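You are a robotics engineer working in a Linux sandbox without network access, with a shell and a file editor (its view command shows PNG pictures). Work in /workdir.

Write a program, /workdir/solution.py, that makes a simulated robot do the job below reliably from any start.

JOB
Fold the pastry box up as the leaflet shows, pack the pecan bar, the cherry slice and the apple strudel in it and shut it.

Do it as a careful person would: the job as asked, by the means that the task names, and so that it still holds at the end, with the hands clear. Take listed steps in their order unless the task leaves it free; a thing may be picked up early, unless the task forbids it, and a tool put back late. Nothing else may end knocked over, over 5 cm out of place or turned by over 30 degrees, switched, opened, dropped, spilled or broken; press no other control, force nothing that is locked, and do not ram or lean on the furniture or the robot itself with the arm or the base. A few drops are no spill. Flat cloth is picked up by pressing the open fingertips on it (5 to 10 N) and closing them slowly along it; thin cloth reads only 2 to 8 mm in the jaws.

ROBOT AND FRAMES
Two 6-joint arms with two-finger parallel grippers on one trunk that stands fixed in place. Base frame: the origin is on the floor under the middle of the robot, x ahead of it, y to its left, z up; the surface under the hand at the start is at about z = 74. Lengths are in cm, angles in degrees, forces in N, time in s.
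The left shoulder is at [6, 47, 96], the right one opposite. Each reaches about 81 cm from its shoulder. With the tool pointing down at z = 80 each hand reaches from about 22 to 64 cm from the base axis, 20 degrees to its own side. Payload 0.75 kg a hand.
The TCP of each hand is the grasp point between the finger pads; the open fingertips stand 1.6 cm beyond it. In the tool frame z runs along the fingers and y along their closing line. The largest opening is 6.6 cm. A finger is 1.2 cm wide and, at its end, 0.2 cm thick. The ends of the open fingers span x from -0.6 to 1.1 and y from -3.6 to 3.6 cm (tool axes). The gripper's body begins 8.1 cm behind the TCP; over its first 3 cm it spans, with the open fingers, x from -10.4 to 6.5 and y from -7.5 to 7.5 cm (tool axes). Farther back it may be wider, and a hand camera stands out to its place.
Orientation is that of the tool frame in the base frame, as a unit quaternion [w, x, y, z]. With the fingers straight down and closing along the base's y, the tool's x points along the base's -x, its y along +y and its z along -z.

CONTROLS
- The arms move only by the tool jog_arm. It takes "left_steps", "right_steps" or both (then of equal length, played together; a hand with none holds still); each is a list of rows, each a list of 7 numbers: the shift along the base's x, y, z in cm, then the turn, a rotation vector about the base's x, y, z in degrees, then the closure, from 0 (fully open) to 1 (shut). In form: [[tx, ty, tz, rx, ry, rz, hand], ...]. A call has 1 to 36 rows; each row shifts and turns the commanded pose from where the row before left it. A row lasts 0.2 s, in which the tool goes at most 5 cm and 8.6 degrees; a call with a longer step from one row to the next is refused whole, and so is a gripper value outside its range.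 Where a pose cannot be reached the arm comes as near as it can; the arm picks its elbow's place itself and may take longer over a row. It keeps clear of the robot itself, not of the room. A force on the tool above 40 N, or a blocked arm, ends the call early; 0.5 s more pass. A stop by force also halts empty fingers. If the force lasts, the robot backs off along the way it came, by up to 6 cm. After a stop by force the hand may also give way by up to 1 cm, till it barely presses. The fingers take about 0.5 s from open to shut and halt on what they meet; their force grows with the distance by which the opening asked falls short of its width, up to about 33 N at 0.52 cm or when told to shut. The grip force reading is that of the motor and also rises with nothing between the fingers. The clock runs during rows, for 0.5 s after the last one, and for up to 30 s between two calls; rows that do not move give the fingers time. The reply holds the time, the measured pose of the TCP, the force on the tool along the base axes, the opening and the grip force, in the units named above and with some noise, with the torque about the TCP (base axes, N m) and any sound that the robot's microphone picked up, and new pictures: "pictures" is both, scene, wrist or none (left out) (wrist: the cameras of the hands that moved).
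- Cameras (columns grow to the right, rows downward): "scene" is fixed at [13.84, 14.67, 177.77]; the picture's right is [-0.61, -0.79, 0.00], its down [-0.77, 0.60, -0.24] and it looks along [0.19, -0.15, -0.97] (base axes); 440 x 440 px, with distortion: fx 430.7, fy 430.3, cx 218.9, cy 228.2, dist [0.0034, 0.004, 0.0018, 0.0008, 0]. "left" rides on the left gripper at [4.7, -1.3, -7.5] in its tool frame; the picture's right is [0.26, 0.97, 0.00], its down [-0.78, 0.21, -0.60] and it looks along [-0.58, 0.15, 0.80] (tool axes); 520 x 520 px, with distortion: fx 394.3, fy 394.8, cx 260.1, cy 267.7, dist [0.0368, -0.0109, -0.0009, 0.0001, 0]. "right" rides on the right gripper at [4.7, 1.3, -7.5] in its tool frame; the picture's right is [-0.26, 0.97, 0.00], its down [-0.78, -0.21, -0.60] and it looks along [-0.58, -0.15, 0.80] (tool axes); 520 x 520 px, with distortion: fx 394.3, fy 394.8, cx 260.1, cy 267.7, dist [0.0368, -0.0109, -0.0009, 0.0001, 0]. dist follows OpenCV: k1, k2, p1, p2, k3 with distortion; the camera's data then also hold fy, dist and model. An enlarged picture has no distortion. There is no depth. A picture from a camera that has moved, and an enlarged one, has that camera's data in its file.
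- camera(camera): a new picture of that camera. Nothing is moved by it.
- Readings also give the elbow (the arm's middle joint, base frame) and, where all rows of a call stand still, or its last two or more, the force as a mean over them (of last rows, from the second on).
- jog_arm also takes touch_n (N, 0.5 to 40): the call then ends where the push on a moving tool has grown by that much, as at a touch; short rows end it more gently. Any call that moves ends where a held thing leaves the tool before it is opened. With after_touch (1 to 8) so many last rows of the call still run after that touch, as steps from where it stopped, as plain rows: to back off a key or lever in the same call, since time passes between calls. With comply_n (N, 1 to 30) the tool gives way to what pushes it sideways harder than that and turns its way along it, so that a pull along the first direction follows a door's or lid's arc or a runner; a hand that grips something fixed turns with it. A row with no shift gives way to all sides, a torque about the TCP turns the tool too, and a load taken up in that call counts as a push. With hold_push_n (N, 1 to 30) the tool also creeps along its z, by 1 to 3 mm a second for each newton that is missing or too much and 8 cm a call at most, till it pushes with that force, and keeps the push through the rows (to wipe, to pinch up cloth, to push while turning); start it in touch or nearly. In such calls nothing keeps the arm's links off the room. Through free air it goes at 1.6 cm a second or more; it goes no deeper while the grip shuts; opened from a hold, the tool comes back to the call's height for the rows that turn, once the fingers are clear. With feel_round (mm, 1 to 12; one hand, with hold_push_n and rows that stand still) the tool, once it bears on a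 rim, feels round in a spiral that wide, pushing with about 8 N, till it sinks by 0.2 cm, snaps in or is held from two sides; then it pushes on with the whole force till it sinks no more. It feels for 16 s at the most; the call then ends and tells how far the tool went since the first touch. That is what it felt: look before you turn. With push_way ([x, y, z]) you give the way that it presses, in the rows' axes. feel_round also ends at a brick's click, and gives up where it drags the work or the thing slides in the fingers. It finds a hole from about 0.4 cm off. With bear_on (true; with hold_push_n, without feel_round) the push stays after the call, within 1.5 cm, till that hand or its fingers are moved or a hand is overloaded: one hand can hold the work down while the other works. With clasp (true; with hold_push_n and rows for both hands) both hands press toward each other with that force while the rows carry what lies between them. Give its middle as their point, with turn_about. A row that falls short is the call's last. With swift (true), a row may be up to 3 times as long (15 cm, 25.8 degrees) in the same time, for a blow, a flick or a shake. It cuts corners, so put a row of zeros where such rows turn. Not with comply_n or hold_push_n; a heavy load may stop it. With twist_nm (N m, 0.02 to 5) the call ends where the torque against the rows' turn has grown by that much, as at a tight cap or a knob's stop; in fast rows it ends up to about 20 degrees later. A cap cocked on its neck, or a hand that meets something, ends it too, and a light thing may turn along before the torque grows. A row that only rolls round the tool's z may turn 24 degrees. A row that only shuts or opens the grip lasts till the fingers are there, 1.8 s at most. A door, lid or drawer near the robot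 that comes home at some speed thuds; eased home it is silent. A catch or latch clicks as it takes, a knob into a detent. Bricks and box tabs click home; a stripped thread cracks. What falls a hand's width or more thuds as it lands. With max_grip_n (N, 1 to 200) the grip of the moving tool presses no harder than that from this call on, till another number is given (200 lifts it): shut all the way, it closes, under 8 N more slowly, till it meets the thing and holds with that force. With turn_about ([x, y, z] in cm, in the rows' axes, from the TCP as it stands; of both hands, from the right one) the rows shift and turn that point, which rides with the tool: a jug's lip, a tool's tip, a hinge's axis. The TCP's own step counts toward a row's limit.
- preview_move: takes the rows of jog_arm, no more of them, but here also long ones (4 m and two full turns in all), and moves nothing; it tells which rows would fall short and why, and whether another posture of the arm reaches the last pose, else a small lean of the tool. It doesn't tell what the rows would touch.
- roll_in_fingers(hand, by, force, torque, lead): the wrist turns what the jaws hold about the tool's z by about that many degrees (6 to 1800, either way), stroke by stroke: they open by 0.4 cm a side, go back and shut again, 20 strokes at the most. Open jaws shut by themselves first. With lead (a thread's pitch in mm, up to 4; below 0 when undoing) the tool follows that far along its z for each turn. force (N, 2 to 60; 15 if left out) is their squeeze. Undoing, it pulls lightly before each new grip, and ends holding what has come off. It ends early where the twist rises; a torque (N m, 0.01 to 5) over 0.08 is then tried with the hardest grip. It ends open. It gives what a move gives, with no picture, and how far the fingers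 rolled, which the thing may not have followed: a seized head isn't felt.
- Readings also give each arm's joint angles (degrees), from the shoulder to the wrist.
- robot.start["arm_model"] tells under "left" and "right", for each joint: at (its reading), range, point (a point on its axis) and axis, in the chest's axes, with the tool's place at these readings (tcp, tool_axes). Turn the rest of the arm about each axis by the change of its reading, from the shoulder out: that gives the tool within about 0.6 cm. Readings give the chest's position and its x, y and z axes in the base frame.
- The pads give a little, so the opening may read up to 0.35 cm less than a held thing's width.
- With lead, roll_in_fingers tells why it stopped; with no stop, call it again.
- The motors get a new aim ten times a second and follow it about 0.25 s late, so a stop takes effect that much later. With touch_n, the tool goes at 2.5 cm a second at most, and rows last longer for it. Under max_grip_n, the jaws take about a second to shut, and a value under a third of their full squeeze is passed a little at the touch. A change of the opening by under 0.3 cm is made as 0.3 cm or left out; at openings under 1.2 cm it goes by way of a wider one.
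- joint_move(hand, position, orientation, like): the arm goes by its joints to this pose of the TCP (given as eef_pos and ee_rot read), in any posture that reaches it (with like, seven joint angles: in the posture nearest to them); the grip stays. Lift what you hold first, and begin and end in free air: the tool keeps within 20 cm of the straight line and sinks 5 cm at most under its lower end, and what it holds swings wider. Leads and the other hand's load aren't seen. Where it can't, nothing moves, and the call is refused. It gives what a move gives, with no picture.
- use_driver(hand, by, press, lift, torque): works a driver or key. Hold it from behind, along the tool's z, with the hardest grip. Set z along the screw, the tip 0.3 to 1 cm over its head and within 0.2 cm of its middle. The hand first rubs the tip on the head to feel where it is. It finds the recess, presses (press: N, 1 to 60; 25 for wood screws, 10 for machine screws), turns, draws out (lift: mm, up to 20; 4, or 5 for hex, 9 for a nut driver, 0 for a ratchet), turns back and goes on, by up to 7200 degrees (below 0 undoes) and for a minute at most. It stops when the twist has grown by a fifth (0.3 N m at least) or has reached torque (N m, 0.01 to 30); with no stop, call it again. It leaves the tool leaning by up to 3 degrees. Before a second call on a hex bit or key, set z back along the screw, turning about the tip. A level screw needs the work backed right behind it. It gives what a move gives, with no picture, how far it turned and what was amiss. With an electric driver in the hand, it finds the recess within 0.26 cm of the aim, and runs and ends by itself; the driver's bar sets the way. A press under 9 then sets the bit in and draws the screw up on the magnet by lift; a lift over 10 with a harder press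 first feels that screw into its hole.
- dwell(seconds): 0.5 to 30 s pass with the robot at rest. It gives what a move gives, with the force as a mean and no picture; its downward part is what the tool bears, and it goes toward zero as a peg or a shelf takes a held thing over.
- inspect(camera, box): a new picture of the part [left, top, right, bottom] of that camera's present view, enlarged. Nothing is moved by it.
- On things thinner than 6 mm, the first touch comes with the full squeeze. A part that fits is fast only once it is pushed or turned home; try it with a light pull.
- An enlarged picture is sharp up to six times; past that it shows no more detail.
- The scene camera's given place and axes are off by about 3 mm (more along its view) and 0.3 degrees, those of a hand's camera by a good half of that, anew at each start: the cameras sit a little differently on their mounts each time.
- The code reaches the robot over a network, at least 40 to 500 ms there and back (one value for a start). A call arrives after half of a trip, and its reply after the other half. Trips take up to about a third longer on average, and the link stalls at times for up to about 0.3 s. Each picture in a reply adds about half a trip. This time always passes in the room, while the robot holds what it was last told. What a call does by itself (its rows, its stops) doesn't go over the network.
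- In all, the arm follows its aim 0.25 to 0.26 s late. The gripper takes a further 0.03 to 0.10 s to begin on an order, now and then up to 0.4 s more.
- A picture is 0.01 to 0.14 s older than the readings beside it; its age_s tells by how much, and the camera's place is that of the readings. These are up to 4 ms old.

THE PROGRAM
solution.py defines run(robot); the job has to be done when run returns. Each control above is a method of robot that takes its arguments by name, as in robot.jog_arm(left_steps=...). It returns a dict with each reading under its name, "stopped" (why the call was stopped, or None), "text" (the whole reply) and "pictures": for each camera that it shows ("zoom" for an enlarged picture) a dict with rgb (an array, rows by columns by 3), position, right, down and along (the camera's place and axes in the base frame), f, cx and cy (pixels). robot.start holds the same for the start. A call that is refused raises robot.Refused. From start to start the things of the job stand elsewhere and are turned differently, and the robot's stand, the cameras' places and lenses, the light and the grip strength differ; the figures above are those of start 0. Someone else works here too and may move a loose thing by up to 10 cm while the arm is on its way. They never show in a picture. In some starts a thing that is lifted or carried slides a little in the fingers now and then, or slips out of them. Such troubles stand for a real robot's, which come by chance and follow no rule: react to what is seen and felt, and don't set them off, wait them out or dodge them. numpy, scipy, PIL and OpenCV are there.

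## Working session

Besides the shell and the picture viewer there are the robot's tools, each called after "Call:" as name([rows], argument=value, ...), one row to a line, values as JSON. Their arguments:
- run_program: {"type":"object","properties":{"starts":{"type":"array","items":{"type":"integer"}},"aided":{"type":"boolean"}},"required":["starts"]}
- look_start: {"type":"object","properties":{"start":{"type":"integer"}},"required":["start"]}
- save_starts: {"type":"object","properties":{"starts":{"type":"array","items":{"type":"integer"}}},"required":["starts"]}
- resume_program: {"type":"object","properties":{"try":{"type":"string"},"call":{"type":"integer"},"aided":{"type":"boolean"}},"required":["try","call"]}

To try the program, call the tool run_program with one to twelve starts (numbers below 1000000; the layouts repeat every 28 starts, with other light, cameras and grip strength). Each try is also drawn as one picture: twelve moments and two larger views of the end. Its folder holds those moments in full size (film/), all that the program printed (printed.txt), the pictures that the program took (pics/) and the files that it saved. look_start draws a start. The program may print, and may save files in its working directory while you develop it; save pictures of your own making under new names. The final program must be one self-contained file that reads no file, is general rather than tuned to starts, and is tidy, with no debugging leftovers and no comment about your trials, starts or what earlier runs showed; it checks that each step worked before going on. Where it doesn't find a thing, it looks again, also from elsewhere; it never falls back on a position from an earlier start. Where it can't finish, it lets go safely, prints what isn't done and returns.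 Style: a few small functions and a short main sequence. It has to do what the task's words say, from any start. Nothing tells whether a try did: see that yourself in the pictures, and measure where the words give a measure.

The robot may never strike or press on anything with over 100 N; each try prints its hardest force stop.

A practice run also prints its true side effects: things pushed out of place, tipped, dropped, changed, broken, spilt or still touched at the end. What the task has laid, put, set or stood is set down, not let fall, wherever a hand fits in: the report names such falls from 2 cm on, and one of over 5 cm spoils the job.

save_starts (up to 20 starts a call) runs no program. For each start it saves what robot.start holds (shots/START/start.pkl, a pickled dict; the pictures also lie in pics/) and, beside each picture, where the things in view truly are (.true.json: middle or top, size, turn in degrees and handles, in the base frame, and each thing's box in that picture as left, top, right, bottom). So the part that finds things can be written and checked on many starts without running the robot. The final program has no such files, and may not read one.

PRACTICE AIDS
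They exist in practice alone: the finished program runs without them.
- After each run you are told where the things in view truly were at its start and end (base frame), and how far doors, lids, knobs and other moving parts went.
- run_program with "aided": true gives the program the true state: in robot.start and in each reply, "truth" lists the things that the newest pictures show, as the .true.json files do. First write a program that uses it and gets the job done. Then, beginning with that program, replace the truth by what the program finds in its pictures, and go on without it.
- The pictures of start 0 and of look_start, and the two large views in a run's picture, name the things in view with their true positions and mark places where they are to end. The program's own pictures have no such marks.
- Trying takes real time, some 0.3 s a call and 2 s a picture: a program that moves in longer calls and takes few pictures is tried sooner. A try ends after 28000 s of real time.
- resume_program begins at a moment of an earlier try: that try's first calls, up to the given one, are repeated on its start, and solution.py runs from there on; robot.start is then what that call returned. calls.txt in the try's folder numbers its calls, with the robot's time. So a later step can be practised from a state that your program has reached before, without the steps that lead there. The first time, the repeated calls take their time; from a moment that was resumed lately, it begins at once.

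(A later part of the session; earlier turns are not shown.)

View /workdir/pics/ends122.png

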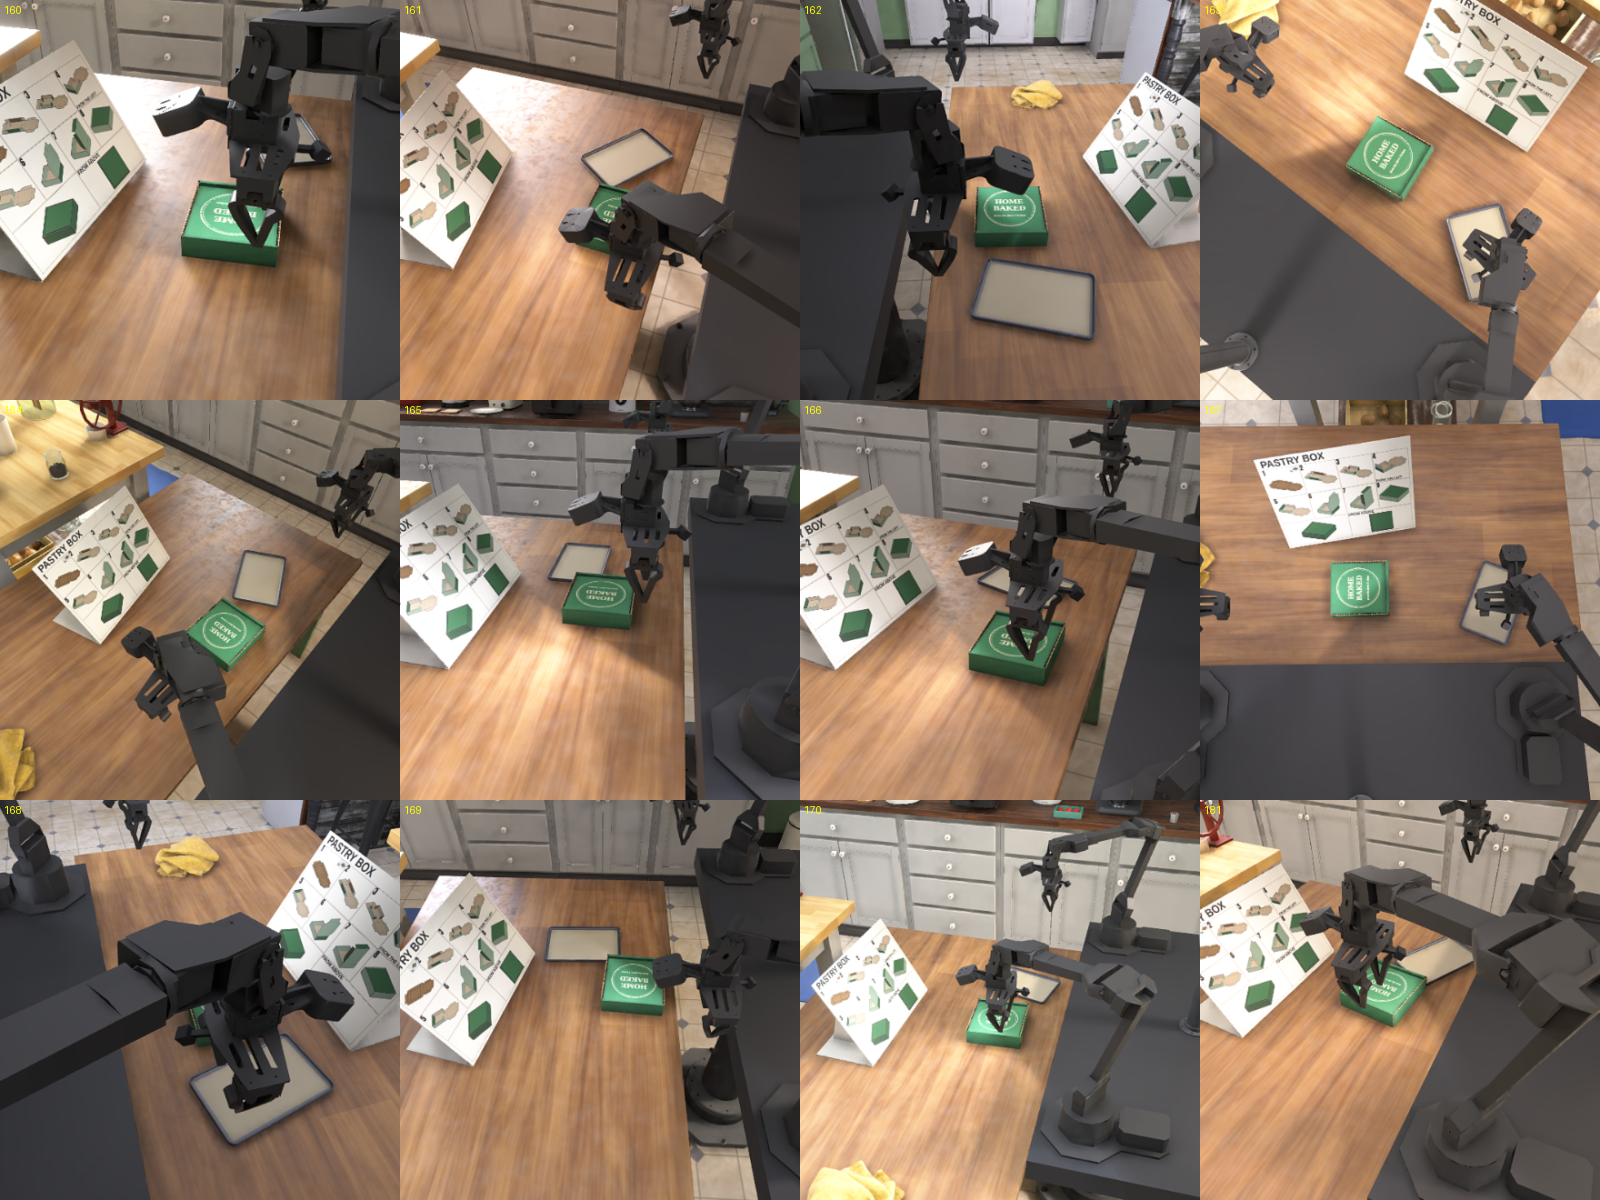

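View /workdir/pics/packed122.png

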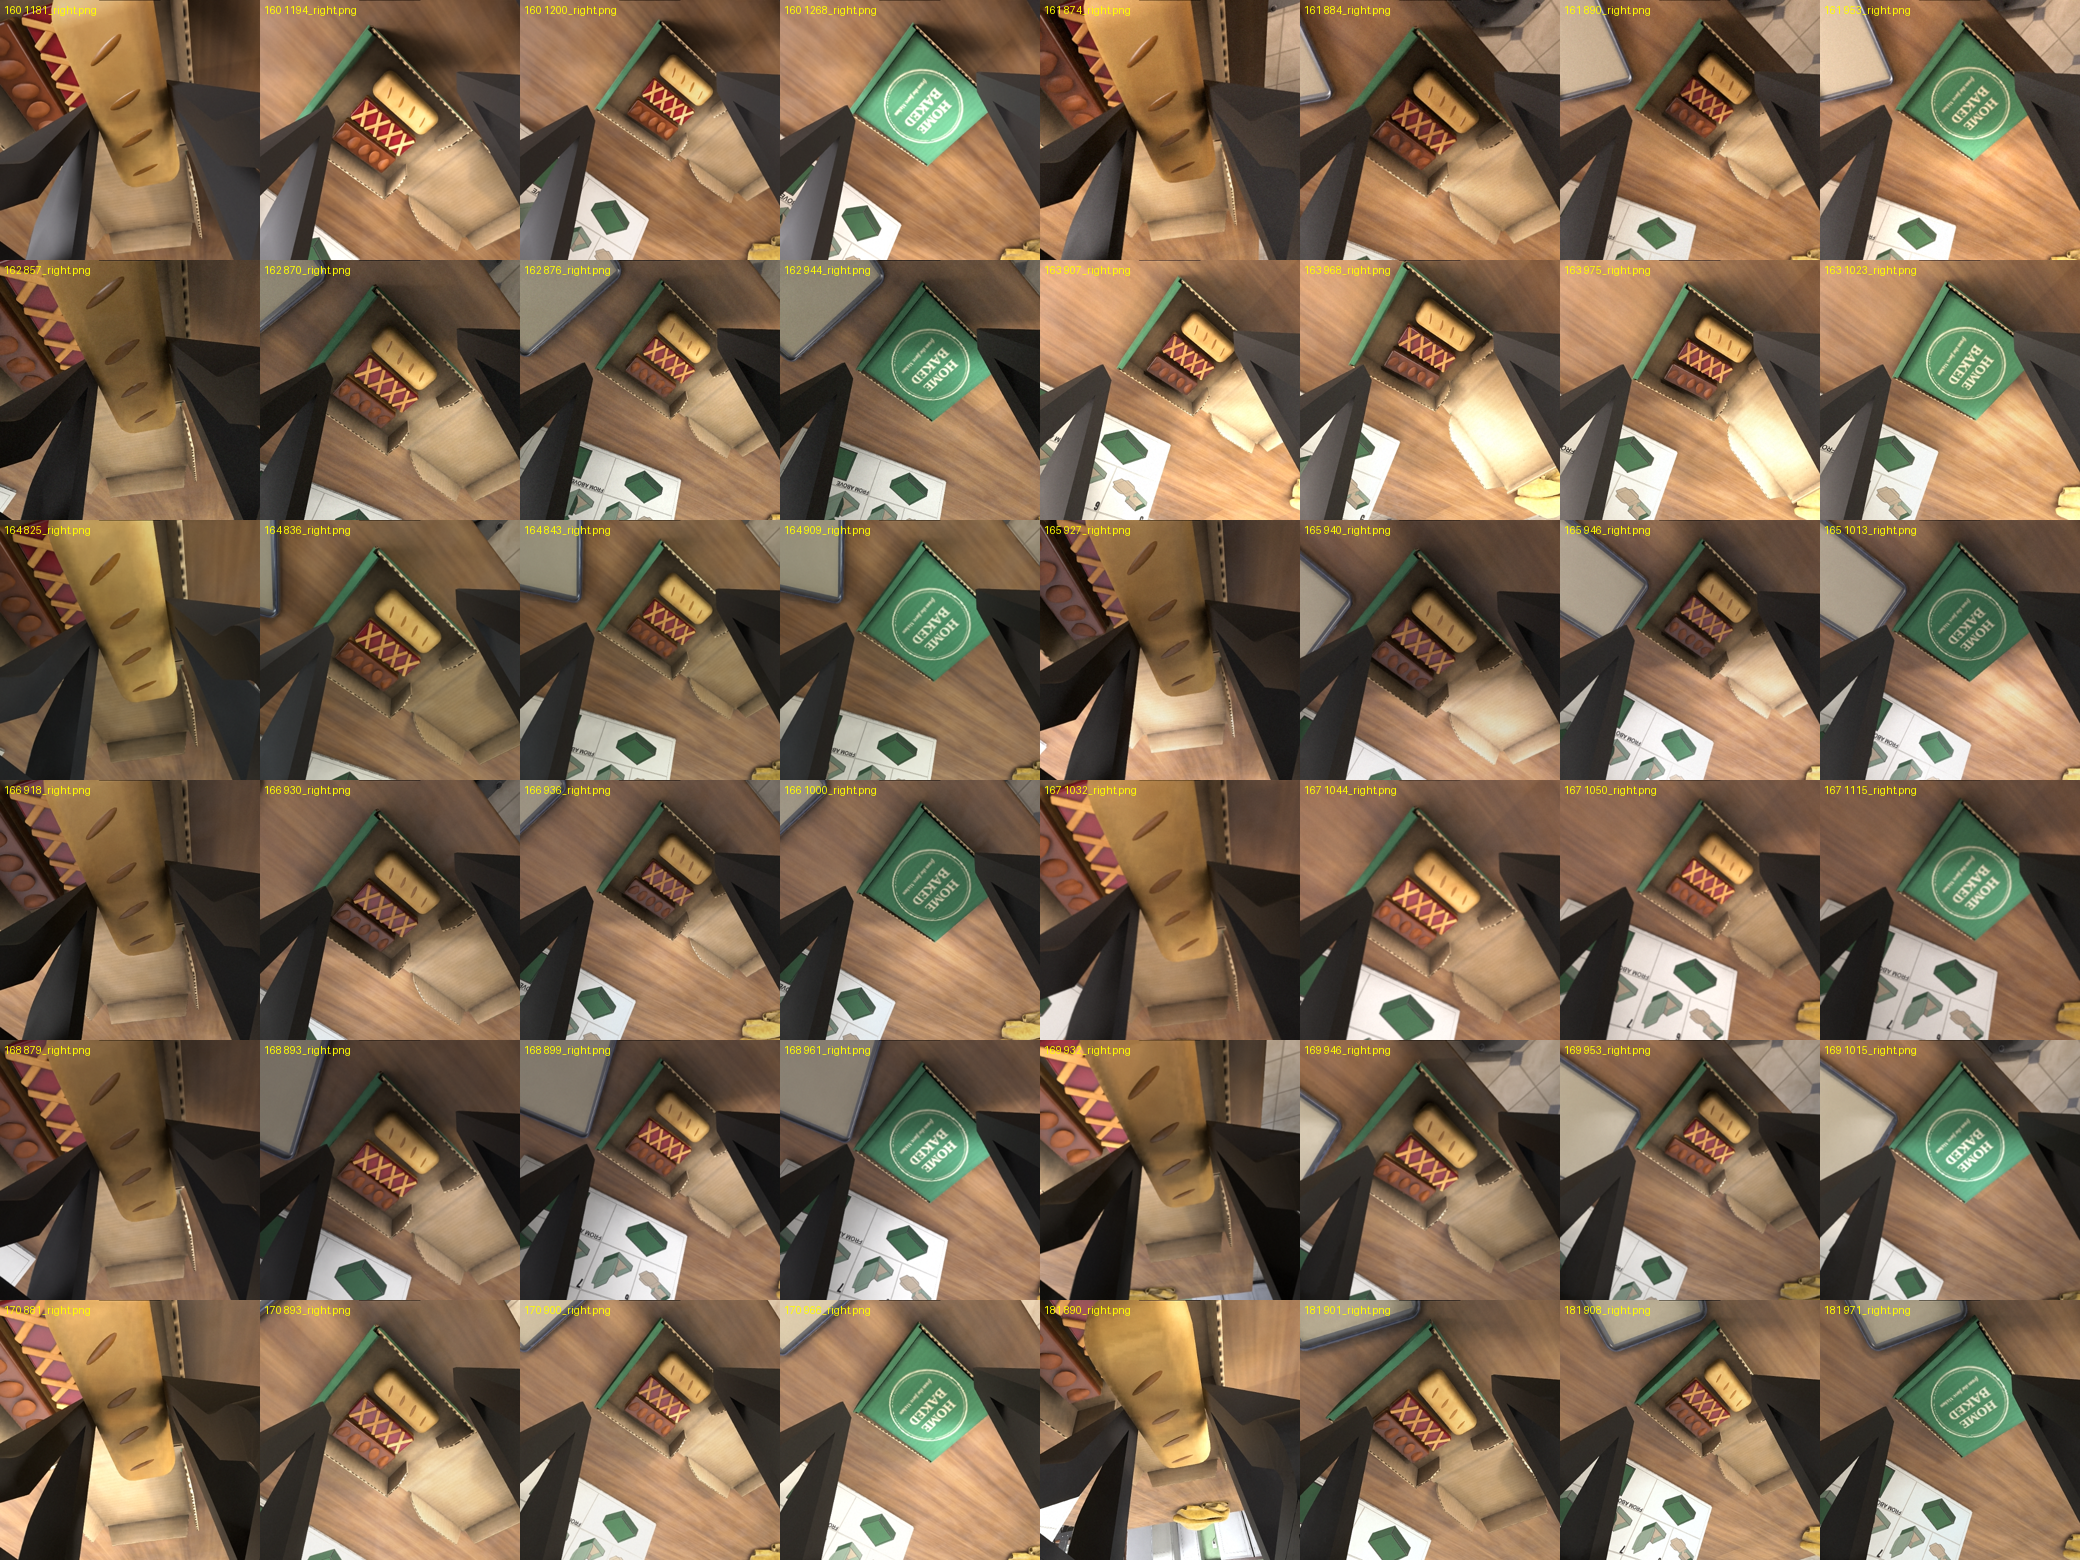

